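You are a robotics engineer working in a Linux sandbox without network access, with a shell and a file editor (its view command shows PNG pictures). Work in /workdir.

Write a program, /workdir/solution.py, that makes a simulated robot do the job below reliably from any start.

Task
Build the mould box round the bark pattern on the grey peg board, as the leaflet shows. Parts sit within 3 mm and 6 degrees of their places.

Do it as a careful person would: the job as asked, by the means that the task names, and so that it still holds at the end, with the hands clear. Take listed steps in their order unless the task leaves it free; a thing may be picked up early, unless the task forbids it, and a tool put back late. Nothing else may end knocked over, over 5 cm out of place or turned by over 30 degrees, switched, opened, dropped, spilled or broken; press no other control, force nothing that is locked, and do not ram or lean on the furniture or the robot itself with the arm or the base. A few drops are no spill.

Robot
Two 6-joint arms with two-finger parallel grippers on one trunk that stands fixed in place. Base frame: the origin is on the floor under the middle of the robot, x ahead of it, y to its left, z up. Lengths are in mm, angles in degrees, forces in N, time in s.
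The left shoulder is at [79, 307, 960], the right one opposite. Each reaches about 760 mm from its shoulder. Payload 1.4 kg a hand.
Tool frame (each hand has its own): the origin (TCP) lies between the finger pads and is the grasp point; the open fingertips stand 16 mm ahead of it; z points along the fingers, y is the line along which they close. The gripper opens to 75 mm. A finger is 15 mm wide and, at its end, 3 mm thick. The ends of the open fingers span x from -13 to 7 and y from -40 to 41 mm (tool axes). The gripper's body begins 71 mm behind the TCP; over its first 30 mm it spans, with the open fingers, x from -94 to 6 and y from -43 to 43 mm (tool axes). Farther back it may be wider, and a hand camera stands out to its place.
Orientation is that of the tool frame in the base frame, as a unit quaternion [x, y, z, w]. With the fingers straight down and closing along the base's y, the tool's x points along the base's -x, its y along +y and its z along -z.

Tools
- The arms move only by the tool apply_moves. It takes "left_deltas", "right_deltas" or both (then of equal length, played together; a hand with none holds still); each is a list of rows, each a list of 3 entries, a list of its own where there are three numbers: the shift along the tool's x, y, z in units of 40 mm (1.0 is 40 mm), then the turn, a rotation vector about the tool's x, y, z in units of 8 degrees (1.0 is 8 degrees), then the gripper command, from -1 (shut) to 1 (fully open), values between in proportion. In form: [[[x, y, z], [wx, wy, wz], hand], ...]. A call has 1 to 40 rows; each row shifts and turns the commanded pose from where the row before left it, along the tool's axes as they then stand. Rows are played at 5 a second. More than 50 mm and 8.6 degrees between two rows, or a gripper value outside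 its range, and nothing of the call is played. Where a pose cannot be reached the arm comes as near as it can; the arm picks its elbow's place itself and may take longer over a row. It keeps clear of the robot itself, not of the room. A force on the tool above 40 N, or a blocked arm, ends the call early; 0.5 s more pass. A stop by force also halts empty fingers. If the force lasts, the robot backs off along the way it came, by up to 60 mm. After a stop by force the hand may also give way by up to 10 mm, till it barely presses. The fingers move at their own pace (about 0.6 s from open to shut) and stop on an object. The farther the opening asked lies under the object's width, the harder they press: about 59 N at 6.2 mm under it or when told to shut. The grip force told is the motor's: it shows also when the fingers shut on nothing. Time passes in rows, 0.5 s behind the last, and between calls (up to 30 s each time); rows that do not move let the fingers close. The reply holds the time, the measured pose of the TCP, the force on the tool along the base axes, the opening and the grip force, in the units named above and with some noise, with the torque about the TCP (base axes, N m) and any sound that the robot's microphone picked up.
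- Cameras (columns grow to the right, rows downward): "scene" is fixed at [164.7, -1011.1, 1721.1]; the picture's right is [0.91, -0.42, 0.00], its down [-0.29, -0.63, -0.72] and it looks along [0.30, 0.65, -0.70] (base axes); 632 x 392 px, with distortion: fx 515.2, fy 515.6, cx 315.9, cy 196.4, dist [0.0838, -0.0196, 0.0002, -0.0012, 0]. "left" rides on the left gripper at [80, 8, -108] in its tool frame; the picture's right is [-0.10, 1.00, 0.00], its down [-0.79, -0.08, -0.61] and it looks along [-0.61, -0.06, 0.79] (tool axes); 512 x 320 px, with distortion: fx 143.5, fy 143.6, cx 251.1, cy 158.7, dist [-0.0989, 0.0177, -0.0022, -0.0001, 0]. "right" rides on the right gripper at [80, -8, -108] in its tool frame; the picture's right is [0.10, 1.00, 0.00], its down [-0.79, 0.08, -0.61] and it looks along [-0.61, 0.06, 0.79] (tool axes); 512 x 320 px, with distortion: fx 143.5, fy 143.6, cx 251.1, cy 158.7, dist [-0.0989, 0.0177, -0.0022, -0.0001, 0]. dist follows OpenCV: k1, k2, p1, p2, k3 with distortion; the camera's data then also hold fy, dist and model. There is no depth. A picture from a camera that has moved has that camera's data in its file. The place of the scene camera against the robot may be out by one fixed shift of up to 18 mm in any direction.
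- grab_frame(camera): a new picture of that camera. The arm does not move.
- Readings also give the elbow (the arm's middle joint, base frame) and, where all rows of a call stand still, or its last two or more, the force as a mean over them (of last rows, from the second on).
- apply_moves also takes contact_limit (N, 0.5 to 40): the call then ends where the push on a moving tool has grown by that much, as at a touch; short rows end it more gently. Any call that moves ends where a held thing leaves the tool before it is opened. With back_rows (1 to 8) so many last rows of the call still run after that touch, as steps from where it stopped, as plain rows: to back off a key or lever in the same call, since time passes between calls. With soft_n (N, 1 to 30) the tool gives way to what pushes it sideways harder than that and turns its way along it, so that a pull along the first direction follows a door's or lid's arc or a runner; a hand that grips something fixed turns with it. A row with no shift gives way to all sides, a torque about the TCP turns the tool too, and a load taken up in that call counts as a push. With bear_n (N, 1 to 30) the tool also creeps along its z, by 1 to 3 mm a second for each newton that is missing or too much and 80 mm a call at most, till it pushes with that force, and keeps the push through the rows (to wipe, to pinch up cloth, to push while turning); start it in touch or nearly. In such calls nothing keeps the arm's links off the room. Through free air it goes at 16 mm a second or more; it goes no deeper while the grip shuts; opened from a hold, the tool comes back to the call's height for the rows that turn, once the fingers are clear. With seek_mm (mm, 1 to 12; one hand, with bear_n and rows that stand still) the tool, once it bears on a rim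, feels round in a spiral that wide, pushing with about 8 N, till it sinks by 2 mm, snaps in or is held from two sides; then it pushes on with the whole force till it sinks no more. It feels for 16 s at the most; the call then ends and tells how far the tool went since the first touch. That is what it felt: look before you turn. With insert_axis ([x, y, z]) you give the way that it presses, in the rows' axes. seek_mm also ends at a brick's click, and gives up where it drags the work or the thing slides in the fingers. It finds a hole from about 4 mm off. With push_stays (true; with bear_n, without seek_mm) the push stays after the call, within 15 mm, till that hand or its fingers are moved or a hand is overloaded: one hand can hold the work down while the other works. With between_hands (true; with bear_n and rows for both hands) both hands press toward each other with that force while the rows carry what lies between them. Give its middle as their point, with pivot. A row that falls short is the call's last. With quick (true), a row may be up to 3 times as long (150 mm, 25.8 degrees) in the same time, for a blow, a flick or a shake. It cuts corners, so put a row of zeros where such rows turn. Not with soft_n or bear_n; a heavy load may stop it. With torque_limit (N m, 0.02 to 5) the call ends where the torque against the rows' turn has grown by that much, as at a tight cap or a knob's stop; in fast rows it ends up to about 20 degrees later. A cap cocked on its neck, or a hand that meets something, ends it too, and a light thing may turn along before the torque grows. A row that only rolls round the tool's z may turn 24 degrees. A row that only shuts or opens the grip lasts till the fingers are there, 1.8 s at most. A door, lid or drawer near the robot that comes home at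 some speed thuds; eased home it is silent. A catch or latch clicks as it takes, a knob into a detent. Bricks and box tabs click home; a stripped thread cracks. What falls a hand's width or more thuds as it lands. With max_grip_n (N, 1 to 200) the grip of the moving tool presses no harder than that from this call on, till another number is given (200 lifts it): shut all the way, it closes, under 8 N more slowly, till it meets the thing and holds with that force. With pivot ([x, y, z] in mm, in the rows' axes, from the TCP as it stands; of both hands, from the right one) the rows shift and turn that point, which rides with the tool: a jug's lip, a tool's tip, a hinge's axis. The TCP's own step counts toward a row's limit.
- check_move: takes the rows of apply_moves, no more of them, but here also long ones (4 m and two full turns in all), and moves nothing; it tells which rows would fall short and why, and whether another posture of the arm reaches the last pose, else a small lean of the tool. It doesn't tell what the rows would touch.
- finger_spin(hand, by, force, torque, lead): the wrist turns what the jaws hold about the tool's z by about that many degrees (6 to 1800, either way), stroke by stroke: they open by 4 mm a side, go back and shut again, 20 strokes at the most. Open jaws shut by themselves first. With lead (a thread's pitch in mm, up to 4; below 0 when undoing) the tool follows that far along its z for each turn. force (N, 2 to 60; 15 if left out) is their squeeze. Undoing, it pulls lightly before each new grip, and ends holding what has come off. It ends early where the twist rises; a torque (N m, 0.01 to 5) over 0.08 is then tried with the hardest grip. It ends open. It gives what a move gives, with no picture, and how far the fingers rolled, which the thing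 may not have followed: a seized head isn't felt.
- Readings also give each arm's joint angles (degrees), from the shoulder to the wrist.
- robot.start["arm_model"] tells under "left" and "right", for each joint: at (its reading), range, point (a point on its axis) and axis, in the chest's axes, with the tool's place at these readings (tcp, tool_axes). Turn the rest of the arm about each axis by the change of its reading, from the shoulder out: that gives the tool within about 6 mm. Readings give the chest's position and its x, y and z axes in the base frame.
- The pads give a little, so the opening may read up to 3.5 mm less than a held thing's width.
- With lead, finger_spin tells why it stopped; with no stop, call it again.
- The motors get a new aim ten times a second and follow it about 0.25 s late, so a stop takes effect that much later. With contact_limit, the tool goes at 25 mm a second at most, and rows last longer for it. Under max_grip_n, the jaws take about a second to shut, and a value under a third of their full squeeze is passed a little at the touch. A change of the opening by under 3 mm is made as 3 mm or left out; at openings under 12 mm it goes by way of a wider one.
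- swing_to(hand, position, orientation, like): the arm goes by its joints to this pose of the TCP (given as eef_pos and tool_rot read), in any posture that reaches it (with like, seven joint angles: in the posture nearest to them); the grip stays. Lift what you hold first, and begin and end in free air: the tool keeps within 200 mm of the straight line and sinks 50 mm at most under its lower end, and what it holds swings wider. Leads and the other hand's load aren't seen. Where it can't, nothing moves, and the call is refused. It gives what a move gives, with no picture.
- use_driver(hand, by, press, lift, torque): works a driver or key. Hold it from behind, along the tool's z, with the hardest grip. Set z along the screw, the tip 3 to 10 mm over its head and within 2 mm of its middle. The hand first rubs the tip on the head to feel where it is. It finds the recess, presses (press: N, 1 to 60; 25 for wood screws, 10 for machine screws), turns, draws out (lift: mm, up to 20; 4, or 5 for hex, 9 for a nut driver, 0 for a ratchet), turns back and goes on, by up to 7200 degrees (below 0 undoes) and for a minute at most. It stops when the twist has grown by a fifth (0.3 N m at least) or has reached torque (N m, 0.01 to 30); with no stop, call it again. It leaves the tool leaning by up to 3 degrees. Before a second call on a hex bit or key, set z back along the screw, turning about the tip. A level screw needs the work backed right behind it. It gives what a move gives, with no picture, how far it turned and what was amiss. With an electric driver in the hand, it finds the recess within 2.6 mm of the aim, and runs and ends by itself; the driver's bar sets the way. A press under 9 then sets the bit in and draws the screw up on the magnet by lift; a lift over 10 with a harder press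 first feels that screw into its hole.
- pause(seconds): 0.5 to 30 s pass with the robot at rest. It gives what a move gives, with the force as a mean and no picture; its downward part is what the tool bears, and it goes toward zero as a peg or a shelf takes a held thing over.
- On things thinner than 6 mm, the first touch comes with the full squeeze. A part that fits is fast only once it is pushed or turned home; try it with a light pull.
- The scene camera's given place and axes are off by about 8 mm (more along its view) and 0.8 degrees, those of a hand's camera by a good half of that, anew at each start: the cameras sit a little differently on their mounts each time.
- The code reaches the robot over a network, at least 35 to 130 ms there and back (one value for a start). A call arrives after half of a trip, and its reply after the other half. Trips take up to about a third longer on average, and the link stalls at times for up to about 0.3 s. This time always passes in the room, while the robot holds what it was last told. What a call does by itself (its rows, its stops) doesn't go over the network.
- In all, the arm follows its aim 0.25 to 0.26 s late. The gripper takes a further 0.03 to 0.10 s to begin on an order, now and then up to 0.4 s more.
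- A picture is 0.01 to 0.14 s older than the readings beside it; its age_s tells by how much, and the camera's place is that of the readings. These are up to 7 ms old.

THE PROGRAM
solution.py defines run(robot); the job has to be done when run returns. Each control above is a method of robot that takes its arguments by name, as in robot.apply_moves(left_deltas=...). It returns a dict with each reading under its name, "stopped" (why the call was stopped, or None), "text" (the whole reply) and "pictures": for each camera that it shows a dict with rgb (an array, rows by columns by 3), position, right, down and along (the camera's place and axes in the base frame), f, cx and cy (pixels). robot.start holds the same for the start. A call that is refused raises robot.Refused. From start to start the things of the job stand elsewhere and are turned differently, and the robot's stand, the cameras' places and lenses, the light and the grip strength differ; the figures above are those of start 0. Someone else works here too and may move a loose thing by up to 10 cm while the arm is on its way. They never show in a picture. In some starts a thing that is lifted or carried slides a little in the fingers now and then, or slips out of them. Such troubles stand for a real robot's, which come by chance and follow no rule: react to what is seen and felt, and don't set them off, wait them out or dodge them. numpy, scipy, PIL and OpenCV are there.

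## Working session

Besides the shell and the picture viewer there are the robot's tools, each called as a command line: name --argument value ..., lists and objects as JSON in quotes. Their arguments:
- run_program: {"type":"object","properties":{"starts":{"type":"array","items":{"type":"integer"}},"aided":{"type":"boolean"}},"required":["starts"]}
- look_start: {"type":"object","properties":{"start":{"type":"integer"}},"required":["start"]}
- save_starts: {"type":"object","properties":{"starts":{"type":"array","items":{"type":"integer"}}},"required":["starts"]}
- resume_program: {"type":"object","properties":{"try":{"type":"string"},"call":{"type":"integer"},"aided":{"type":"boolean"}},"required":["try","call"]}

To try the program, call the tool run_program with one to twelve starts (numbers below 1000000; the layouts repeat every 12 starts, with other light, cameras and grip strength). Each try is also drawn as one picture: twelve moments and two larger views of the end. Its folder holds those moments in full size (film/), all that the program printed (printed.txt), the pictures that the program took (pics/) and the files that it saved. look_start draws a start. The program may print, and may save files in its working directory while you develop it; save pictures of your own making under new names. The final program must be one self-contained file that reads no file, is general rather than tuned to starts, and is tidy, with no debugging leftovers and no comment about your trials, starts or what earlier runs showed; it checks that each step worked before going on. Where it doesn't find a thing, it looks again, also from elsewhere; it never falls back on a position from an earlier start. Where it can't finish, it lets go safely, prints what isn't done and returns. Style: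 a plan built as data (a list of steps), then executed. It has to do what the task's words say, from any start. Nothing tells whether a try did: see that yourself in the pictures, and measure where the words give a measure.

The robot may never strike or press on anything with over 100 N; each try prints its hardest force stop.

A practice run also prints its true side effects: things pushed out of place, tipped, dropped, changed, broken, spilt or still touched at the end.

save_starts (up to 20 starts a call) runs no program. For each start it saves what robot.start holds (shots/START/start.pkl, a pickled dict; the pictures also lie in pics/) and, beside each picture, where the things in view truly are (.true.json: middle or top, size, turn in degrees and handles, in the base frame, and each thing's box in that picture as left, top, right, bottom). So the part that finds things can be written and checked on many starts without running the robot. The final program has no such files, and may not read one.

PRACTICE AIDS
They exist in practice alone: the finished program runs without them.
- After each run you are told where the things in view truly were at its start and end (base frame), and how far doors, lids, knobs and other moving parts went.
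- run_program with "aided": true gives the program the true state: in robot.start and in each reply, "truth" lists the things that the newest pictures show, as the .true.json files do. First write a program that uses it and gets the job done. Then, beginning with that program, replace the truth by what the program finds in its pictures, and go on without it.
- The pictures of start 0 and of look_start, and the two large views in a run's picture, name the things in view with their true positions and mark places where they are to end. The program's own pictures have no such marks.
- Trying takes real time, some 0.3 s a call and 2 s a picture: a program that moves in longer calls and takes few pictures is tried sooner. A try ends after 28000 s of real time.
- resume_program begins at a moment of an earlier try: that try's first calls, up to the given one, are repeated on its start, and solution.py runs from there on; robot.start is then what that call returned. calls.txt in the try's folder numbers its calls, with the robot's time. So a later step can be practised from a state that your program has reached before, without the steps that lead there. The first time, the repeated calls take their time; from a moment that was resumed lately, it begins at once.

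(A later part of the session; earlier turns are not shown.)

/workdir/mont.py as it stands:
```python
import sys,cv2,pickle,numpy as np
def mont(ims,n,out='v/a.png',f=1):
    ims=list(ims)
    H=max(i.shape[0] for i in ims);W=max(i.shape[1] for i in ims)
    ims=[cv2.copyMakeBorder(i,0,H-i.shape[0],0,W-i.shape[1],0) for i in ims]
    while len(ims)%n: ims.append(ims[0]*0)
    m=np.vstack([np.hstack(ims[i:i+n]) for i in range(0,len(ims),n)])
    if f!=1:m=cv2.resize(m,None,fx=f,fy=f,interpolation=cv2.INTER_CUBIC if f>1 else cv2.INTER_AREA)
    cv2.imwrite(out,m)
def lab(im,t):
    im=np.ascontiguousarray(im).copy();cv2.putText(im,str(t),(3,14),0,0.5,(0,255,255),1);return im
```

```bash
cd /workdir && cat runs/017_start2/debug.txt | awk -F'[[ ]' '$2>50' | cut -c1-200 | grep -v "pressed\|settled\|watch" | head -220
```

```text
[51 97s]   pic 14 left board0:0.82 
[51 97s]     board [524.1  37.4 738.1] yaw -4 tilt 0 tool [458.1  92.2 852. ] yaw 86 tilt 165 [([523.0, 39.0, 762.0], 176.0, 0)]
[53 99s]   pic 15 left board0:0.76 
[53 99s]     board [524.1  37.5 738.3] yaw -4 tilt 0 tool [456.1  93.2 818. ] yaw 86 tilt 165 [([523.0, 39.0, 762.0], 176.0, 0)]
[56 103s]   hold 9.9 [-0.5  0.2 -0.6 -0.2  0.1  0.1]
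[58 105s]   pic 16 left board0:0.71 
[58 105s]     board [520.4  43.1 738.7] yaw -0 tilt 0 tool [449.6  94.6 780.6] yaw 90 tilt 164 [([519.0, 45.0, 762.0], -180.0, 0)]
[60 107s]   pic 17 left board0:0.72 
[60 107s]     board [515.1  49.  738.8] yaw 4 tilt 0 tool [441.   95.5 780.8] yaw 94 tilt 165 [([514.0, 51.0, 762.0], -176.0, 0)]
[62 109s]   pic 18 left board0:0.71 
[62 109s]     board [509.6  54.  738.8] yaw 8 tilt 0 tool [432.6  95.6 780.9] yaw 97 tilt 165 [([508.0, 56.0, 762.0], -172.0, 0)]
[64 111s]   pic 19 left board0:0.73 
[64 111s]     board [504.2  58.  738.9] yaw 11 tilt 0 tool [424.9  95.1 780.8] yaw 100 tilt 165 [([503.0, 59.0, 762.0], -169.0, 0)]
[66 113s]   pic 20 left board0:0.73 
[66 113s]     board [496.1  58.5 739. ] yaw 13 tilt 0 tool [415.8  93.  781. ] yaw 102 tilt 165 [([495.0, 60.0, 762.0], -167.0, 0)]
[68 116s]   pic 21 left board0:0.74 
[68 116s]     board [489.4  56.4 739.1] yaw 12 tilt 0 tool [409.4  91.6 781.1] yaw 101 tilt 165 [([488.0, 57.0, 762.0], -168.0, 0)]
[70 117s]   pic 22 left board0:0.72 
[70 117s]     board [485.1  54.1 739.2] yaw 11 tilt 0 tool [405.8  91.  781.2] yaw 99 tilt 165 [([484.0, 56.0, 762.0], -169.0, 0)]
[72 119s]   pic 23 left board0:0.74 
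[72 119s]     board [484.8  54.3 739.3] yaw 11 tilt 0 tool [405.9  91.8 781.4] yaw 99 tilt 164 [([484.0, 56.0, 762.0], -169.0, 0)]
[74 121s]   pic 24 left board0:0.75 
[74 121s]     board [485.2  54.5 739.2] yaw 11 tilt 0 tool [406.2  91.8 781. ] yaw 100 tilt 165 [([484.0, 56.0, 762.0], -169.0, 0)]
[76 122s]   pic 25 left board0:0.72 
[76 122s]     board [485.1  54.4 739.2] yaw 11 tilt 0 tool [406.1  91.8 781. ] yaw 100 tilt 165 [([484.0, 56.0, 762.0], -169.0, 0)]
[78 124s]   pic 26 left board0:0.72 
[78 124s]     board [485.   54.4 739.3] yaw 11 tilt 0 tool [406.   91.8 781.1] yaw 100 tilt 165 [([484.0, 56.0, 762.0], -169.0, 0)]
[80 125s]   pic 27 left board0:0.73 
[80 125s]     board [485.1  54.4 739.3] yaw 11 tilt 0 tool [406.   91.8 781.1] yaw 100 tilt 165 [([484.0, 56.0, 762.0], -169.0, 0)]
[84 130s]   pic 28 left board0:0.85 
[84 130s]     board [484.8  54.5 739.1] yaw 11 tilt 0 tool [405.5  92.5 852.8] yaw 100 tilt 165 [([484.0, 56.0, 762.0], -169.0, 0)]
[84 130s] PICK pattern6 left [401.9 200.4 739.2] yaw -30 tilt 0 pitch 15>15 tcp [-4.1  0.  21.5] cost 1.9 -> [484.8  54.5 761.1] yaw 11 tilt 0 seat
[87 135s]   pic 29 left board0:0.79 pattern6:0.68 
[89 136s]   pic 30 left board0:0.83 pattern6:0.76 
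[93 142s]   hold 51.5 [ 0.3  1.  -1.7 -0.1  0.5 -0.4]
[95 144s]   pic 31 left board0:0.78 pattern6:0.68 inhand [ 0.1 -0.1 -2.3  0.3  0.2  0.2]
[95 144s]       rel err [-114.   318.1    1.5] tilt 1 1 yaw -41.1 139
[101 154s]   pic 32 left board0:0.79 pattern6:0.67 inhand [ 0.3 -0.1 -2.6  0.4  0.3  0.1]
[101 154s]       rel err [-0.2 -1.9  1.4] tilt 0 0 yaw 0.0 -180
[102 154s]   pic 33 right board0:0.70 pattern6:0.57 inhand [ 0.4 -0.1 -2.6  0.3  0.3 -0.1]
[102 154s]       rel err [-0.4 -1.7  1.3] tilt 0 0 yaw 0.3 -180
[104 160s]   pic 34 left board0:0.60 pattern6:0.62 inhand [ 0.3 -0.1 -2.6  0.4  0.2  0. ]
[104 160s]       rel err [-4.2 -1.2  1.3] tilt 0 1 yaw 0.1 -180
[105 160s]   pic 35 right board0:0.70 pattern6:0.52 inhand [ 0.3 -0.2 -2.5  0.2  0.2 -0. ]
[105 160s]       rel err [-4.1 -1.3  2.1] tilt 0 1 yaw 0.2 -180
[116 175s]   pic 36 left board0:0.67 pattern6:0.71 
[117 175s]   pic 37 right board0:0.72 pattern6:0.65 
[117 175s]   SEATED pattern6 [ 0.  -0.   1.2  0.3 -0.6  0.1]
[117 175s] PICK post11 right [ 433.  -273.2  739.2] yaw 6 tilt 0 pitch 40>40 tcp [ 0.  0. 36.] cost 4.3 -> [562.7  18.6 761.4] yaw 101 tilt 0 seat
[125 209s]   pic 38 right post11:0.77 
[127 211s]   pic 39 right post11:0.72 
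[129 215s]   hold 29.7 [ 0.6 -0.7  0.6  0.2  0.1 -0.3]
[131 217s]   pic 40 right post11:0.79 inhand [ 0.4  0.   0.8 -0.   1.2  0. ]
[131 217s]       rel err [-224.6 -623.1    0.2] tilt 1 0 yaw -5.1 175
[137 229s]   pic 41 right board0:0.83 post11:0.71 inhand [ 0.2 -0.   0.8  0.1  1.3 -0.1]
[137 229s]       rel err [ 123.1 -100.8    1.5] tilt 2 1 yaw 90.1 -90
[138 229s]   pic 42 left board0:0.85 post11:0.77 inhand [ 0.4  0.1  0.7 -0.2  1.  -0.3]
[138 229s]       rel err [ 123.  -100.8    1.4] tilt 2 1 yaw 90.5 -90
[140 234s]   pic 43 right board0:0.79 *notchedW3:0.33 post11:0.68 inhand [ 0.4  0.   0.7 -0.3  1.1 -0.2]
[140 234s]       rel err [ 137.1 -101.4    1. ] tilt 1 0 yaw 89.9 -90
[141 234s]   pic 44 left board0:0.84 post11:0.78 inhand [ 0.4  0.   0.7 -0.4  1.  -0.3]
[141 234s]       rel err [ 137.1 -101.4    1. ] tilt 1 0 yaw 90.0 -90
[155 252s]   pic 45 right board0:0.81 post11:0.68 
[156 252s]   pic 46 left board0:0.86 post11:0.68 
[156 252s]   SEATED post11 [-0.5 -0.6  0.6 -0.2 -0.1 -0.2]
[156 252s] PICK post10 right [ 566.1 -119.   740.1] yaw 34 tilt 1 pitch 25>25 tcp [ 0.  0. 36.] cost 2.0 -> [425.3  -7.1 762.1] yaw 11 tilt 0 seat
[163 277s]   pic 47 right board0:0.84 post10:0.51 
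[165 280s]   pic 48 right board0:0.79 post10:0.51 
[168 286s]   hold 29.7 [-0.7  0.5  0.1 -0.  -0.1 -0.2]
[170 287s]   pic 49 right board0:0.78 post10:0.52 inhand [-0.7 -0.   0.2 -0.3  0.7  0. ]
[170 287s]       rel err [  86.9 -374.1    0.7] tilt 2 1 yaw 22.9 -157
[176 301s]   pic 50 right board0:0.75/s3 post10:0.61 inhand [-1.1 -0.1  0.5 -0.4  1.   0.1]
[176 301s]       rel err [-144.1  -98.7    1.2] tilt 1 1 yaw 0.5 -180
[177 301s]   pic 51 left board0:0.75 post10:0.82 inhand [-1.6 -0.2  0.9 -0.2  0.8  0.3]
[177 301s]       rel err [-143.5  -98.8    0.3] tilt 0 1 yaw 0.1 -180
[179 307s]   pic 52 right board0:0.73/s3 post10:0.53 inhand [-1.6 -0.2  0.9 -0.2  1.   0.4]
[179 307s]       rel err [-152.3 -106.9    1. ] tilt 2 1 yaw -0.4 -180
[180 307s]   pic 53 left board0:0.70 post10:0.52 inhand [-1.5 -0.2  0.8 -0.3  1.   0.4]
[180 307s]       rel err [-152.6 -106.7    1.1] tilt 2 1 yaw -0.5 -180
[191 323s]   pic 54 right board0:0.79 post10:0.47 
[192 323s]   pic 55 left board0:0.70 post10:0.57 
[192 323s]   SEATED post10 [0.7 0.2 0.8 0.1 0.  0.8]
[192 323s] PICK post9 left [ 438.9 -217.7  739.3] yaw 77 tilt 0 pitch 55>55 tcp [ 0.  0. 57.] cost 8.9 -> [544.4 116.8 761.3] yaw -169 tilt 0 seat
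[200 353s]   pic 56 left post9:0.71 
[202 355s]   pic 57 left post9:0.66 
[207 362s]   hold 29.5 [-2.5  1.8 -2.   0.1 -0.3  0.1]
[209 364s]   pic 58 left post9:0.70 inhand [-2.3 -0.1 -1.2  0.2 -0.6 -0.2]
[209 364s]       rel err [-198.  -507.4    1. ] tilt 1 1 yaw 66.9 -113
[215 376s]   pic 59 left board0:0.82 post9:0.65 inhand [-2.4 -0.  -0.9  0.3 -0.5 -0.3]
[215 376s]       rel err [131.7 101.    1.9] tilt 1 1 yaw 179.3 -1
[216 376s]   pic 60 right board0:0.78 post9:0.72 inhand [-2.3  0.  -1.2  0.4 -0.5  0. ]
[216 376s]       rel err [131.5 101.2   1.9] tilt 0 1 yaw 179.0 -1
[218 381s]   pic 61 left board0:0.83 post9:0.64 inhand [-2.3  0.  -1.   0.5 -0.5 -0.1]
[218 381s]       rel err [138.  104.4   0.5] tilt 0 1 yaw -179.6 1
[219 381s]   pic 62 right board0:0.83 post9:0.70 inhand [-2.3  0.1 -1.1  0.4 -0.4 -0. ]
[219 381s]       rel err [137.  104.7   1.5] tilt 1 1 yaw -179.6 1
[233 400s]   pic 63 left board0:0.89 post9:0.62 
[234 400s]   pic 64 right *board0:0.79 *rack5:0.56 *pin block7:0.68 *post12:0.33 *sprue13:0.69 *vent14:0.69 *pattern6:0.18 post9:0.57/s3 
[234 400s] PICK post9 left [548.5 124.3 762.8] yaw -169 tilt 1 pitch 21>20 tcp [ 0.  0. 36.] cost 1.7 -> [544.3 116.8 761.9] yaw -169 tilt 0 seat
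[240 420s]   pic 65 left board0:0.80 post9:0.56/s3 
[242 423s]   pic 66 left board0:0.85 post9:0.54 
[245 428s]   hold 29.7 [ 0.6  0.2 -0.   0.   0.5 -0. ]
[247 430s]   pic 67 left board0:0.85 post9:0.54 inhand [ 0.8  0.2  0.3 -0.1  0.5  0. ]
[247 430s]       rel err [131.8 102.9   0.7] tilt 1 1 yaw -178.9 0
[253 438s]   pic 68 left board0:0.74 post9:0.57 inhand [ 0.8  0.2  0.3 -0.3  0.2  0.1]
[253 438s]       rel err [139.8  96.    1.9] tilt 0 1 yaw -179.8 -1
[254 438s]   pic 69 right board0:0.80 post9:0.67 inhand [ 0.6  0.2  0.5 -0.6  0.6  0.2]
[254 438s]       rel err [140.1  96.1   1.9] tilt 1 1 yaw -179.8 -1
[256 443s]   pic 70 left board0:0.87 post9:0.48 inhand [ 0.6  0.2  0.4 -0.6  0.6  0.1]
[256 443s]       rel err [135.1 101.    0.3] tilt 1 1 yaw 179.8 -1
[257 443s]   pic 71 right board0:0.82 post9:0.73 inhand [ 0.7  0.2  0.4 -0.7  0.7  0.4]
[257 443s]       rel err [134.1 101.3   1.3] tilt 1 1 yaw 179.6 -1
[267 457s]   pic 72 left board0:0.89 post9:0.59 
[268 457s]   pic 73 right board0:0.84 post9:0.64 
[268 457s]   SEATED post9 [-0.   0.2  0.9  0.3 -0.  -0.3]
[268 457s] PICK post12 right [ 688.1 -117.3  740.2] yaw -29 tilt 0 pitch 65>65 tcp [ 0.  -5.4 59.5] cost 13.6 -> [406.8  91.3 762. ] yaw -79 tilt 0 seat
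[276 475s]   pic 74 right board0:0.78 post12:0.85 
[278 477s]   pic 75 right *board0:0.23 *post12:0.26 *sprue13:0.14 *pattern6:0.23 *post11:0.31 
[278 477s] PRINT Trying again: the post is not where it was.
[282 488s]   pic 76 right *vent14:0.15 *post11:0.27 
[285 492s]   pic 77 right  
[288 496s]   pic 78 right  
[288 496s]    cands post [30. 30. 66.] 0.0 0.94 0.42 [ 691.4 -115.1  739.7] yaw -32 tilt 0 | 0.84 0.24 [742.5   5.3 740.1] yaw -108 tilt 0
[288 496s]    cands post [30. 30. 66.] 0 0.94 0.42 [ 690.6 -115.   739.8] yaw -31 tilt 1 | 0.84 0.29 [759.    4.2 817.2] yaw -21 tilt 175
[288 496s]    cands post [30. 30. 66.] 20 0.79 0.30 [534.1  -4.4 771.4] yaw 16 tilt 17 | 0.80 0.26 [726.4  -1.1 835.9] yaw 73 tilt 168
[288 496s]    cands post [66. 30. 30.] 0 0.98 0.28 [ 741.3 -188.   752.6] yaw -69 tilt 85 | 0.90 0.31 [766.8  57.9 768.3] yaw -16 tilt 97
[288 496s]    cands post [66. 30. 30.] 20 0.95 0.31 [527.7  -4.4 772.9] yaw -113 tilt 85 | 0.96 0.28 [ 721.3 -176.9  768.5] yaw 37 tilt 79
[288 496s] ADOPT post12 [ 693.2 -114.8  740.1] yaw -32 tilt 0
[288 496s]       truth {'centre': [686.0, -115.0, 773.0], 'yaw': -30.0, 'tilt': 0} est centre [ 693.2 -114.7  773.1]
[288 496s] PICK post12 right [ 693.2 -114.8  740.1] yaw -32 tilt 0 pitch 65>65 tcp [ 0.  -5.4 59.5] cost 13.4 -> [407.   91.2 762.3] yaw -79 tilt 0 seat
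[291 520s]   pic 79 right board0:0.78 post12:0.80 
[293 522s]   pic 80 right board0:0.60 post12:0.46 *sprue13:0.50 
[301 533s]   hold 29.7 [ 7.8  3.1  2.8 -0.6  0.6  0.5]
[303 535s]   pic 81 right *board0:0.29 *sprue13:0.18 *pattern6:0.30 post12:0.56/s3 inhand [ 2.1  0.1  4.4 -0.1 -1.3  0.2]
[303 535s]       rel err [ 339.5 -409.7  -10. ] tilt 1 1 yaw -41.5 138
[309 548s]   pic 82 right board0:0.74 post12:0.66 inhand [ 2.   0.   4.2 -0.1 -1.1  0.2]
[309 548s]       rel err [-151.8   86.5    1.3] tilt 2 3 yaw -89.7 91
[310 548s]   pic 83 left board0:0.85 post12:0.59 inhand [ 1.5 -0.   5.2 -0.2 -0.1  0.1]
[310 548s]       rel err [-151.    86.4    1.2] tilt 3 3 yaw -89.6 91
[312 556s]   pic 84 right board0:0.60 post12:0.60 inhand [ 1.5  0.   5.3 -0.1 -0.   0.1]
[312 556s]       rel err [-143.5   89.9    1. ] tilt 1 1 yaw -90.4 90
[313 556s]   pic 85 left board0:0.85 post12:0.52 inhand [ 1.7  0.   5.  -0.2 -0.1  0.1]
[313 556s]       rel err [-144.1   89.9    1.1] tilt 1 1 yaw -90.3 90
[328 574s]   pic 86 right board0:0.63 post12:0.57 inhand [ 1.9  0.1  5.3 -0.2 -0.1  0.1]
[328 574s]       rel err [-131.3  111.2    1. ] tilt 3 2 yaw -89.8 90
[331 577s]   pic 87 right board0:0.63 post12:0.53 inhand [ 1.7  0.   5.3 -0.2 -0.2  0.2]
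[331 577s]       rel err [-147.5   90.2    1.4] tilt 2 2 yaw -90.1 90
[332 577s]   pic 88 left board0:0.85 post12:0.50 inhand [ 1.8 -0.   5.1 -0.2 -0.   0.2]
[332 577s]       rel err [-147.8   90.2    0.4] tilt 2 2 yaw -90.1 90
[341 590s]   pic 89 right board0:0.73 *notchedW3:0.31 post12:0.55 
[342 590s]   pic 90 left board0:0.85 post12:0.60 
[342 590s]   SEATED post12 [-0.6  0.5  1.2  0.7 -0.2  0.2]
[342 590s] PICK notchedW4 left [567.  225.9 746.3] yaw -25 tilt 1 pitch 25>25 tcp [ 0.  0. 34.] cost 2.1 -> [415.9  42.  760.7] yaw -79 tilt 0 seat
[350 606s]   pic 91 left board0:0.88 notchedW4:0.78 
[352 608s]   pic 92 left board0:0.89 notchedW4:0.72 
[356 614s]   hold 8.1 [-0.2  0.4 -0.6  0.3 -0.2  0. ]
[358 616s]   pic 93 left board0:0.88 ?notchedW4:0.81 inhand [-0.9  0.1 -0.1 -0.2  0.2 -0.5]
[358 616s]       rel err [226.  303.5   1.2] tilt 1 1 yaw -34.8 145
[364 625s]   pic 94 left board0:0.91 ?notchedW4:0.59 inhand [-1.   0.2 -0.1 -0.1  0.2 -0.4]
[364 625s]       rel err [-136.     0.2    1.1] tilt 0 0 yaw -89.7 90
[365 625s]   pic 95 right board0:0.77 notchedW4:0.59/s3 *post12:0.54 inhand [ 0.8  0.1 -2.3 -0.1  0.9 -0.4]
[365 625s]       rel err [-136.1    2.9    2.3] tilt 1 0 yaw -89.7 90
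[367 629s]   pic 96 left board0:0.82 ?notchedW4:0.54 inhand [ 1.   0.2 -1.9 -0.1  0.5 -0.2]
[367 629s]       rel err [-141.     2.5    1.8] tilt 0 0 yaw -90.2 89
[368 629s]   pic 97 right board0:0.79 notchedW4:0.64 inhand [ 0.7  0.2 -1.6 -0.1  0.5 -0.1]
[368 629s]       rel err [-141.1    2.2    1.5] tilt 0 0 yaw -90.2 89
[380 645s]   pic 98 left board0:0.73 notchedW4:0.68 
[381 645s]   pic 99 right board0:0.77 notchedW4:0.60 
[381 645s]   SEATED notchedW4 [-1.  -0.7  1.7  0.2 -0.2 -0.1]
[381 645s] PICK notchedW3 left [608.9 317.6 747.3] yaw -25 tilt 1 pitch 30>30 tcp [ 0.  0. 34.] cost 2.7 -> [553.2  68.1 761.5] yaw -79 tilt 0 seat
[387 656s]   pic 100 left board0:0.89 notchedW3:0.76 
[389 657s]   pic 101 left board0:0.81 notchedW3:0.66 
[399 669s]   hold 8.1 [ 2.1 -0.7  1.6  0.4  0.4 -0.2]
[401 671s]   pic 102 left board0:0.89 *longW1:0.75 *longW2:0.70 ?notchedW3:0.76 inhand [ 0.9  0.   2.2 -0.5  0.4 -0.3]
[401 671s]       rel err [337.4 470.9   1.5] tilt 1 1 yaw -34.7 145
[407 680s]   pic 103 left board0:0.78 ?notchedW3:0.62 inhand [ 0.8 -0.1  2.4 -0.5  0.5  0.1]
[407 680s]       rel err [138.5   1.5   1.6] tilt 0 1 yaw -89.8 90
[408 680s]   pic 104 right board0:0.83 notchedW3:0.79 inhand [ 0.9 -0.1  2.2 -0.6  0.4 -0.2]
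[408 680s]       rel err [138.4   1.8   1.8] tilt 0 1 yaw -89.6 90
[410 684s]   pic 105 left board0:0.71 ?notchedW3:0.57 inhand [ 0.8 -0.1  2.3 -0.5  0.4  0.1]
[410 684s]       rel err [137.  -0.   2.] tilt 0 1 yaw -90.5 89
[411 684s]   pic 106 right board0:0.83 notchedW3:0.75 inhand [ 0.9 -0.1  2.2 -0.3  0.4 -0.1]
[411 684s]       rel err [136.9   0.1   2. ] tilt 1 1 yaw -90.4 89
[420 694s]   pic 107 left board0:0.70 ?notchedW3:0.59 inhand [ 0.8  0.   2.3 -0.2  1.1  0.1]
[420 694s]       rel err [142.8   2.8   1.2] tilt 0 0 yaw -89.7 90
[423 697s]   pic 108 left board0:0.72 ?notchedW3:0.64 inhand [ 0.8  0.   2.4 -0.1  1.2  0.2]
[423 697s]       rel err [140.9   1.1   1.6] tilt 0 0 yaw -90.1 90
[424 697s]   pic 109 right board0:0.82 notchedW3:0.76 inhand [ 0.8  0.   2.1 -0.1  0.9 -0.1]
[424 697s]       rel err [140.9   1.3   1.9] tilt 0 0 yaw -89.8 90
[435 712s]   pic 110 left board0:0.66 notchedW3:0.64 
[436 712s]   pic 111 right board0:0.83 notchedW3:0.64 
[436 712s]   SEATED notchedW3 [ 0.1  0.8  1.3  0.2 -0.3  0. ]
[436 712s] PICK longW1 left [587.3 271.4 747. ] yaw -25 tilt 0 pitch 20>20 tcp [ 0.  0. 47.] cost 2.8 -> [475.1 103.9 761.6] yaw 11 tilt 0 seat
[442 725s]   pic 112 left board0:0.90 longW1:0.78 
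[444 727s]   pic 113 left board0:0.90 longW1:0.72 
[448 732s]   hold 8.4 [ 2.4 -0.   0.9 -0.1  0.8  0.2]
[450 734s]   pic 114 left board0:0.90 ?longW1:0.76 inhand [ 0.9  0.   1.4 -0.3  0.5 -0.3]
[450 734s]       rel err [281.1 389.5   1. ] tilt 0 1 yaw -34.9 145
[456 744s]   pic 115 left board0:0.74 ?longW1:0.79 inhand [ 0.8 -0.   1.6 -0.3  0.5 -0.3]
[456 744s]       rel err [ -1.6 103.1   0.3] tilt 0 1 yaw -0.3 179
[457 744s]   pic 116 right board0:0.80 longW1:0.61 inhand [ 1.4  0.1 -0.2 -0.1  0.3 -0.2]
[457 744s]       rel err [ -2.7 103.3   2. ] tilt 0 1 yaw -0.5 179
[459 748s]   pic 117 left board0:0.79 ?longW1:0.68 inhand [ 1.3  0.1 -0.1 -0.2  0.2 -0.3]
[459 748s]       rel err [ -2.8 102.5   1.9] tilt 0 1 yaw 0.3 -180
[460 748s]   pic 118 right board0:0.83 longW1:0.59 inhand [ 1.4  0.1 -0.1 -0.2  0.3 -0.2]
[460 748s]       rel err [ -2.9 102.5   1.8] tilt 0 1 yaw 0.2 -180
[471 764s]   pic 119 left board0:0.83 longW1:0.80 
[472 764s]   pic 120 right board0:0.81 longW1:0.70 
[472 764s]   SEATED longW1 [ 0.6 -0.3  0.8  0.2  0.  -0.2]
[472 764s] PICK longW2 left [629.  363.  747.7] yaw -25 tilt 1 pitch 26>25 tcp [ 0.  0. 47.] cost 3.5 -> [493.7   4.6 761.9] yaw 11 tilt 0 seat
[478 775s]   pic 121 left board0:0.83 longW2:0.70 
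[480 777s]   pic 122 left board0:0.82 longW2:0.72 
[485 784s]   hold 8.4 [-1.  -0.4 -1.8  0.1 -0.3  0. ]
[487 785s]   pic 123 left board0:0.81 ?longW2:0.72 inhand [-1.6  0.1 -0.8  0.1 -0.8 -0.4]
[487 785s]       rel err [396.9 555.    1.8] tilt 0 1 yaw -35.0 145
[493 795s]   pic 124 left board0:0.78 ?longW2:0.77 inhand [-1.7  0.1 -0.3 -0.  -0.7 -0.3]
[493 795s]       rel err [   0.4 -107.     1.2] tilt 1 1 yaw -0.5 179
[494 795s]   pic 125 right board0:0.78 longW2:0.64 inhand [-1.5  0.2 -0.5  0.  -0.5 -0.1]
[494 795s]       rel err [   0.1 -106.9    1.5] tilt 1 1 yaw -0.8 179
[496 799s]   pic 126 left board0:0.82 ?longW2:0.74 *post11:0.30 inhand [-1.5  0.2 -0.5 -0.1 -0.6 -0.2]
```

```bash
cd /workdir && cat runs/017_start2/debug.txt | awk -F'[[ ]' '$2>496' | cut -c1-200 | grep -v "pressed\|settled\|watch\|rel err" | head -120; echo ======; grep -n "" runs/017_start2/debug.txt | awk -F'[[ ]' '($2>214 && $2<236) || ($2>267 && $2<304)' | grep -v cands | cut -c1-200
```

```text
[497 799s]   pic 127 right board0:0.79 longW2:0.67 inhand [-1.4  0.2 -0.6 -0.1 -0.5 -0.1]
[508 815s]   pic 128 left board0:0.91 longW2:0.85 
[509 815s]   pic 129 right board0:0.74 longW2:0.78 
[509 815s]   SEATED longW2 [ 0.4  0.1  1.   0.3 -0.4 -0.2]
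[509 815s] PICK bridge8 right [ 353.8 -264.9  740.3] yaw 67 tilt 0 pitch 30>30 tcp [-5.   0.  19.7] cost 2.9 -> [484.5  54.1 810.1] yaw 11 tilt 0 seat
[517 831s]   pic 130 right board0:0.78 bridge8:0.74 
[519 833s]   pic 131 right board0:0.73 bridge8:0.71 *post10:0.35 
[522 837s]   hold 23.1 [-0.9 -0.6 -1.   0.1 -0.2 -0.3]
[524 839s]   pic 132 right ?board0:0.72 bridge8:0.59 inhand [-0.4 -0.  -0.4  0.1 -0.4 -0. ]
[530 850s]   pic 133 right bridge8:0.61 inhand [-0.2  0.  -0.7  0.2 -0.2 -0. ]
[531 850s]   pic 134 left board0:0.84 bridge8:0.65 inhand [-0.3  0.1 -0.6  0.1 -0.3  0.1]
[533 856s]   pic 135 right ?board0:0.91 bridge8:0.61 inhand [-0.3  0.1 -0.6 -0.  -0.3 -0. ]
[534 856s]   pic 136 left board0:0.82 bridge8:0.69 inhand [-0.2  0.2 -0.6  0.1 -0.3 -0. ]
[546 872s]   pic 137 right bridge8:0.73 *pattern6:0.26 
[547 872s]   pic 138 left board0:0.80 bridge8:0.74 
[547 872s]   SEATED bridge8 [ 0.6 -0.4  1.2 -0.3  0.2 -0.1]
[547 872s] PICK sprue13 right [ 695.6 -218.   739.6] yaw 38 tilt 1 pitch 46>45 tcp [-4.   4.  69.7] cost 6.4 -> [463.3  49.9 781.4] yaw 71 tilt 0 seat
[553 883s]   pic 139 right sprue13:0.77/s3 
[555 884s]   pic 140 right sprue13:0.56/s3 
[555 884s] PRINT Trying again: the sprue pin does not lie as it seemed to.
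[555 884s] PICK sprue13 right [ 712.5 -217.4  739.6] yaw 37 tilt 1 pitch 51>50 tcp [-4.3  4.3 66.1] cost 7.2 -> [463.3  49.9 781.4] yaw 86 tilt 0 seat
[559 890s]   pic 141 right sprue13:0.77/s3 
[561 891s]   pic 142 right *sprue13:0.24 
[561 891s] PRINT Trying again: the sprue pin is not where it was.
[565 897s]   pic 143 right  
[568 901s]   pic 144 right  
[571 906s]   pic 145 right  
[571 906s]    cands sprue pin [18.1 18.1 68. ] 0.0 1.17 0.64 [ 693.4 -215.7  738.9] yaw 29 tilt 0 | 0.51 0.34 [ 456.9 -408.1  739.3] yaw 69 tilt 0
[571 906s] ADOPT sprue13 [ 696.8 -216.3  739.4] yaw -134 tilt 0
[571 906s]       truth {'centre': [693.0, -214.0, 774.0], 'yaw': 131.0, 'tilt': 0} est centre [ 696.8 -216.3  773.4]
[571 906s] PICK sprue13 right [ 696.8 -216.3  739.4] yaw -134 tilt 0 pitch 50>50 tcp [ 3.1 -5.3 66.1] cost 6.8 -> [463.3  50.5 781.8] yaw -109 tilt 0 seat
[574 913s]   pic 146 right sprue13:0.78 
[576 915s]   pic 147 right sprue13:0.70 
[586 926s]   hold 20.5 [-0.3 -0.7  1.2 -0.4  0.2  0.6]
[588 928s]   pic 148 right sprue13:0.71 inhand [ 1.1  0.1  0.4  0.3  1.9 -0.4]
[591 934s]   SWING STRAINED [ 1.6 -0.9 -2.5 -0.9 -3.4  1. ]
[594 937s]   pic 149 right *board0:0.28 *rack5:0.28 *pin block7:0.26 *vent14:0.14 bridge8:0.74/s9 *longW1:0.20 *longW2:0.13 *notchedW3:0.25 *notchedW4:0.30 *pattern6:0.23 *post9:0.13 *post10:0.26 *pos
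[595 937s]   pic 150 left board0:0.77 bridge8:0.75/s9 *sprue13:0.29 inhand [ 2.1  0.1 -1.2  0.3  2.5 -0.5]
[597 947s]   pic 151 right board0:0.60 bridge8:0.73 sprue13:0.83 inhand [ 2.8  0.2 -2.2  0.4  2.7 -0.5]
[598 947s]   pic 152 left board0:0.78 bridge8:0.76 sprue13:0.78 inhand [ 2.   0.4 -0.9  0.2  2.1 -0.4]
[602 952s]   pic 153 right *pattern6:0.21 sprue13:0.79 inhand [ 2.1  0.4 -1.3  0.3  2.8 -0.5]
[605 955s]   pic 154 right bridge8:0.63 *pattern6:0.29 sprue13:0.83 inhand [ 2.3  0.4 -1.8  0.4  3.  -0.6]
[606 955s]   pic 155 left board0:0.78 bridge8:0.76 sprue13:0.81 inhand [ 1.7  0.5 -0.7  0.2  2.4 -0.4]
[614 966s]   pic 156 right sprue13:0.70 
[615 966s]   pic 157 left board0:0.72 sprue13:0.76 
[615 966s]   SEATED sprue13 [-0.6  1.1 -2.4  1.   0.5  0.2]
[615 966s] PICK vent14 right [ 551.  -254.5  744.5] yaw -93 tilt 0 pitch 35>35 tcp [-0.  -4.6 70.6] cost 4.6 -> [508.   59.4 780.9] yaw -50 tilt 0 seat
[622 978s]   pic 158 right board0:0.82 vent14:0.72 
[624 980s]   pic 159 right board0:0.77 vent14:0.68 
[627 984s]   hold 12.5 [-0.5  0.3 -0.5  0.   0.1  0.1]
[629 986s]   pic 160 right board0:0.73 vent14:0.72 inhand [-0.7  0.   0.1  0.1  1.1 -0.1]
[635 999s]   pic 161 right board0:0.90 bridge8:0.79 vent14:0.75 inhand [-0.8  0.1 -0.7  0.   2.1 -0. ]
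[636 999s]   pic 162 left board0:0.83 bridge8:0.81 vent14:0.65 inhand [-0.5  0.1 -0.9  0.   0.6 -0.1]
[638 1004s]   pic 163 right board0:0.86 bridge8:0.74 vent14:0.75 inhand [-0.4  0.2 -0.7  0.1  0.8 -0.2]
[639 1004s]   pic 164 left board0:0.88 bridge8:0.82 *pattern6:0.35 vent14:0.79 inhand [-0.6  0.2 -0.4  0.1  0.8 -0.2]
[645 1011s]   pic 165 right board0:0.89 vent14:0.74 inhand [-0.4  0.2 -0.1  0.1  0.7 -0.2]
[648 1014s]   pic 166 right board0:0.90 bridge8:0.75 vent14:0.75 inhand [-0.5  0.1 -0.1 -0.   0.6 -0.2]
[649 1014s]   pic 167 left board0:0.86 bridge8:0.79 vent14:0.82 inhand [-0.3  0.1 -0.5 -0.1  0.6 -0.2]
[662 1031s]   pic 168 right board0:0.88 vent14:0.66 
[663 1031s]   pic 169 left board0:0.87 *pattern6:0.33 vent14:0.74 
[663 1031s]   SEATED vent14 [ 0.7  0.3 -1.2 -0.2 -0.   0.1]
[671 1050s]   pic 170 left  
[674 1054s]   pic 171 left *rack5:0.72 
[677 1059s]   pic 172 left *pattern6:0.22 
[680 1066s]   pic 173 left rack5:0.58/s3 
[683 1071s]   pic 174 left  
[686 1076s]   pic 175 left  
[686 1076s]    cands pattern [76.  52.  13.4] 0.0 0.59 0.36 [261.5 118.8 739.2] yaw 90 tilt 0 | 0.62 0.34 [270.8 194.8 739.3] yaw 90 tilt 0
[686 1076s]    cands pattern [76.  52.  13.4] 0 0.59 0.38 [258.1 121.4 738. ] yaw 92 tilt 15 | 0.62 0.36 [262.7 195.8 732.1] yaw 95 tilt 8
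[686 1076s]    cands pattern [76.  52.  13.4] 20 0.58 0.50 [553.3 255.7 759. ] yaw -23 tilt 3 | 0.60 0.43 [264.8  29.  765.6] yaw 91 tilt 12
[691 1091s]   pic 176 right  
[694 1094s]   pic 177 right  
[697 1101s]   pic 178 right  
[700 1104s]   pic 179 right  
[703 1109s]   pic 180 right  
[706 1113s]   pic 181 right  
[709 1116s]   pic 182 right  
[712 1119s]   pic 183 right  
[717 1127s]   pic 184 left *post11:0.34 
[720 1131s]   pic 185 left  
[723 1137s]   pic 186 left  
[726 1140s]   pic 187 left  
[729 1143s]   pic 188 left  
[732 1148s]   pic 189 left  
[732 1148s]    cands pattern [76.  52.  13.4] 0.0 0.69 0.39 [259.  370.9 739.6] yaw 91 tilt 0 | 0.65 0.36 [259.5 313.3 739.1] yaw 90 tilt 0
[732 1148s]    cands pattern [76.  52.  13.4] 0 0.69 0.41 [258.5 372.9 738. ] yaw 91 tilt 4 | 0.65 0.36 [259.3 313.5 738.8] yaw 90 tilt 3
[732 1148s]    cands pattern [76.  52.  13.4] 20 0.70 0.56 [576.3 299.4 754.8] yaw -25 tilt 6 | 0.68 0.51 [554.7 251.  757.6] yaw -25 tilt 16
[732 1148s] ADOPT pattern6 [555.6 253.6 757.4] yaw -24 tilt 5
[732 1148s]       truth {'centre': [484.0, 56.0, 771.0], 'yaw': 11.0, 'tilt': 0} est centre [555.9 254.1 764.1]
[732 1148s] PRINT Stopping: no hand can bring the pattern to its place.
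[734 1163s] PRINT Not done: set the bark pattern on its pins; set the four posts on their pegs; slide the notched walls into the grooves; slide the long walls into the grooves; lay the bridge in the n
[734 1163s] END real 1835 190 pics
======
148:[215 376s]   pic 59 left board0:0.82 post9:0.65 inhand [-2.4 -0.  -0.9  0.3 -0.5 -0.3]
149:[215 376s]       rel err [131.7 101.    1.9] tilt 1 1 yaw 179.3 -1
150:[216 376s]   pic 60 right board0:0.78 post9:0.72 inhand [-2.3  0.  -1.2  0.4 -0.5  0. ]
151:[216 376s]       rel err [131.5 101.2   1.9] tilt 0 1 yaw 179.0 -1
152:[218 381s]   pic 61 left board0:0.83 post9:0.64 inhand [-2.3  0.  -1.   0.5 -0.5 -0.1]
153:[218 381s]       rel err [138.  104.4   0.5] tilt 0 1 yaw -179.6 1
154:[219 381s]   pic 62 right board0:0.83 post9:0.70 inhand [-2.3  0.1 -1.1  0.4 -0.4 -0. ]
155:[219 381s]       rel err [137.  104.7   1.5] tilt 1 1 yaw -179.6 1
156:[227 393s]   settled [-0.6  0.6  2.1] rot [ 0.   0.4 -0.1] 
157:[228 394s]   pressed [-0.1  0.5 -1. ] lag [-0.2  0.5  0.3 -1.6 -0.8  0.3] F [1.0, -0.5, 1.5] open 29.5
158:[229 396s]   pressed [0.4 1.  9.1] lag [-0.1  1.8  0.3 -2.3 -0.3  0.1] F [-3.1, -0.1, 6.6] open 29.5
159:[233 400s]   pic 63 left board0:0.89 post9:0.62 
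160:[234 400s]   pic 64 right *board0:0.79 *rack5:0.56 *pin block7:0.68 *post12:0.33 *sprue13:0.69 *vent14:0.69 *pattern6:0.18 post9:0.57/s3 
161:[234 400s] PICK post9 left [548.5 124.3 762.8] yaw -169 tilt 1 pitch 21>20 tcp [ 0.  0. 36.] cost 1.7 -> [544.3 116.8 761.9] yaw -169 tilt 0 seat
181:[268 457s]   pic 73 right board0:0.84 post9:0.64 
182:[268 457s]   SEATED post9 [-0.   0.2  0.9  0.3 -0.  -0.3]
183:[268 457s] PICK post12 right [ 688.1 -117.3  740.2] yaw -29 tilt 0 pitch 65>65 tcp [ 0.  -5.4 59.5] cost 13.6 -> [406.8  91.3 762. ] yaw -79 tilt 0 seat
184:[276 475s]   pic 74 right board0:0.78 post12:0.85 
185:[278 477s]   pic 75 right *board0:0.23 *post12:0.26 *sprue13:0.14 *pattern6:0.23 *post11:0.31 
186:[278 477s] PRINT Trying again: the post is not where it was.
187:[282 488s]   pic 76 right *vent14:0.15 *post11:0.27 
188:[285 492s]   pic 77 right  
189:[288 496s]   pic 78 right  
195:[288 496s] ADOPT post12 [ 693.2 -114.8  740.1] yaw -32 tilt 0
196:[288 496s]       truth {'centre': [686.0, -115.0, 773.0], 'yaw': -30.0, 'tilt': 0} est centre [ 693.2 -114.7  773.1]
197:[288 496s] PICK post12 right [ 693.2 -114.8  740.1] yaw -32 tilt 0 pitch 65>65 tcp [ 0.  -5.4 59.5] cost 13.4 -> [407.   91.2 762.3] yaw -79 tilt 0 seat
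198:[291 520s]   pic 79 right board0:0.78 post12:0.80 
199:[293 522s]   pic 80 right board0:0.60 post12:0.46 *sprue13:0.50 
200:[300 532s]   settled [ 1.  -0.2 -4.2] rot [-0.2 -0.   0.4] STRAINED
201:[301 533s]   hold 29.7 [ 7.8  3.1  2.8 -0.6  0.6  0.5]
202:[303 535s]   pic 81 right *board0:0.29 *sprue13:0.18 *pattern6:0.30 post12:0.56/s3 inhand [ 2.1  0.1  4.4 -0.1 -1.3  0.2]
203:[303 535s]       rel err [ 339.5 -409.7  -10. ] tilt 1 1 yaw -41.5 138
```

```bash
cd /workdir && ls runs/017_start2 runs/017_start2/film | head -50; sed -n '/^\[586/,/^\[598/p' runs/017_start2/debug.txt | cut -c1-260; cat runs/017_start2/calls.txt | sed -n 586,597p | cut -c1-260; cat dev.py
```

```text
runs/017_start2:
calls.txt
debug.txt
film
film.png
pics
pics.pkl
printed.txt
solution.py

runs/017_start2/film:
00_0s.png
01_46s.png
02_97s.png
03_139s.png
04_209s.png
05_270s.png
06_382s.png
07_492s.png
08_676s.png
09_924s.png
10_1025s.png
11_1164s.png
[586 926s]   hold 20.5 [-0.3 -0.7  1.2 -0.4  0.2  0.6]
[588 928s]   pic 148 right sprue13:0.71 inhand [ 1.1  0.1  0.4  0.3  1.9 -0.4]
[588 928s]       rel err [ 304.7 -609.4   -0.3] tilt 3 2 yaw -144.2 -61
[591 934s]   SWING STRAINED [ 1.6 -0.9 -2.5 -0.9 -3.4  1. ]
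[593 937s]   watch (array([385.2, 203.6, 870.1]), '208')
[594 937s]   pic 149 right *board0:0.28 *rack5:0.28 *pin block7:0.26 *vent14:0.14 bridge8:0.74/s9 *longW1:0.20 *longW2:0.13 *notchedW3:0.25 *notchedW4:0.30 *pattern6:0.23 *post9:0.13 *post10:0.26 *post12:0.12 sprue13:0.81 inhand [ 2.1  0.1 -1.2  0.3  2.5 -0.5]
[594 937s]       rel err [-54.8 -40.4  -1.4] tilt 5 2 yaw -123.6 -37
[595 937s]   pic 150 left board0:0.77 bridge8:0.75/s9 *sprue13:0.29 inhand [ 2.1  0.1 -1.2  0.3  2.5 -0.5]
[595 937s]       rel err [-54.3 -39.4  -3.2] tilt 5 2 yaw -123.6 -37
[597 947s]   pic 151 right board0:0.60 bridge8:0.73 sprue13:0.83 inhand [ 2.8  0.2 -2.2  0.4  2.7 -0.5]
[597 947s]       rel err [-62.7  40.4   0.4] tilt 2 2 yaw -117.1 -33
[598 947s]   pic 152 left board0:0.78 bridge8:0.76 sprue13:0.78 inhand [ 2.   0.4 -0.9  0.2  2.1 -0.4]
586 926.4 s apply_moves
587 928.2 s apply_moves
588 928.3 s grab_frame
589 930.7 s apply_moves
590 933.4 s apply_moves
591 934.2 s swing_to
592 936.8 s apply_moves
593 937.6 s swing_to
594 937.7 s grab_frame
595 944.8 s grab_frame
596 947.5 s apply_moves
597 947.6 s grab_frame
import sys,glob,pickle,time,json
exec(compile(''.join(open(f).read() for f in sorted(glob.glob('/workdir/src/*.py'))),'/workdir/all.py','exec'));open('/workdir/all.py','w').write(''.join(open(f).read() for f in sorted(glob.glob('/workdir/src/*.py'))))
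from mont import mont,lab
np.set_printoptions(precision=2,suppress=True,linewidth=170)
KIND={'peg board':'board','corner post':'post','long mould wall':'long wall','notched mould wall':'notched wall','bark pattern':'pattern','wooden bridge':'bridge','sprue pin':'sprue pin','vent pin':'vent pin','pin block':'pin block','wall rack':'rack'}
def canon(h,j):
    m=-SIDE[h];return np.array([m*j[0],j[1],j[3],j[4],m*(j[5]-90),m*j[6]])
class FakeArm:
    def __init__(s,h):s.hand=h
    def set(s,r,cmd=None):
        h=s.hand;s.joints=0.5*canon(h,r[h+'_joint angles'])+0.5*inverse(h,pose(r[h+'_eef_pos'],Rotation.from_quat(r[h+'_tool_rot']).as_matrix()))[0]
        s.lag=np.zeros(6) if cmd is None else inverse(h,pose(*cmd))[0]-s.joints;s.opening=r[h+'_gripper_width'];return s
def truth_pose(t): return pose([t['centre'][0],t['centre'][1],t['foot_top_z'][0]],rz(t['yaw']))
def crop(view,fits,size=450,pad=14,gam=0.8):
    uv=np.concatenate([f.points.uv for f in fits]);c=(uv.min(0)+uv.max(0))/2;w=(uv.max(0)-uv.min(0)).max()+pad;k=size/w
    M=np.array([[k,0,size/2-k*c[0]],[0,k,size/2-k*c[1]]]);im=cv2.warpAffine(view.rgb[...,::-1],M,(size,size),flags=cv2.INTER_CUBIC)
    im=np.ascontiguousarray((255*np.clip(im/max(np.percentile(im,99.5),1),0,1)**gam).astype(np.uint8))
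    for f in fits:
        for u,w in zip(f.points.uv,f.weights): cv2.circle(im,tuple(int(round(a)) for a in M@[*u,1]),1 if k>3 else 0,(0,255,0) if w>0.3 else (255,0,255),-1)
    return im
def truths(L):
    out={}
    for e in L:
        for t in e['truth'] or []:
            if t['name'] in KIND: out.setdefault((t['name'],tuple(np.round(np.array(t['centre'])/15))),t)
    return list(out.values())
def table_wood(w,v):
    g=np.stack(np.meshgrid(np.arange(380,700,8.),np.arange(-480,250,8.),[0.]),-1).reshape(-1,3)
    P=apply(w.relative(None,v)[0],g);uv,ok=v.shows(P)
    c=sample(v.rgb,uv[ok][None])[0];wt=1/norm(P[ok])**2
    k=(c[:,0]>1.08*c[:,1])&(c[:,1]>1.15*c[:,2])&(c[:,1]>0.72*c[:,0])
    c=c[k];l=c.sum(1);return np.median(c[l>np.percentile(l,40)],0)
def plot(series,w=520,h=200,lim=None,title=''):
    im=np.full((h,w,3),255,np.uint8);allv=np.concatenate([np.asarray(s,float) for s in series]);lo,hi=lim or (allv.min(),allv.max())
    Y=lambda v:int(h-8-(v-lo)/(hi-lo+1e-9)*(h-16))
    if lo<0<hi: cv2.line(im,(0,Y(0)),(w,Y(0)),(180,180,180),1)
    for s,c in zip(series,[(200,0,0),(0,0,220),(0,150,0),(150,0,150),(0,150,150),(0,0,0)]):
        P=np.array([[int(4+i*(w-8)/max(len(s)-1,1)),Y(v)] for i,v in enumerate(s)],np.int32);cv2.polylines(im,[P],False,c,1,cv2.LINE_AA)
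    cv2.putText(im,'%s [%.2f,%.2f]'%(title,lo,hi),(3,12),0,0.4,(0,0,0),1);cv2.rectangle(im,(0,0),(w-1,h-1),(0,0,0));return im
def alltruth(s):
    T=truths([{'truth':json.load(open(f))['things']} for k in (s%12,s%12+12) for f in glob.glob(f'/workdir/shots/{k}/pics/*.true.json')]);U=[]
    for t in T:
        if not any(u['name']==t['name'] and norm(np.array(u['centre'])-t['centre'])<12 for u in U):U.append(t)
    return U
def truth_world(s):
    w=World()
    for t in alltruth(s): w.add(KIND[t['name']],truth_pose(t),[1]*6)
    if not w.of_kind('rack'):
        P=[w.pose(t) for t in w.of_kind('long wall','notched wall')];w.add('rack',pose([*np.mean([p[:2,3] for p in P],0),740],P[0][:3,:3]@rz(90)),[1]*6)
    if not w.of_kind('pin block'):
        P=w.pose(w.of_kind('vent pin')[0]);w.add('pin block',P@pose([-30,0,-5]),[1]*6)
    return w
```

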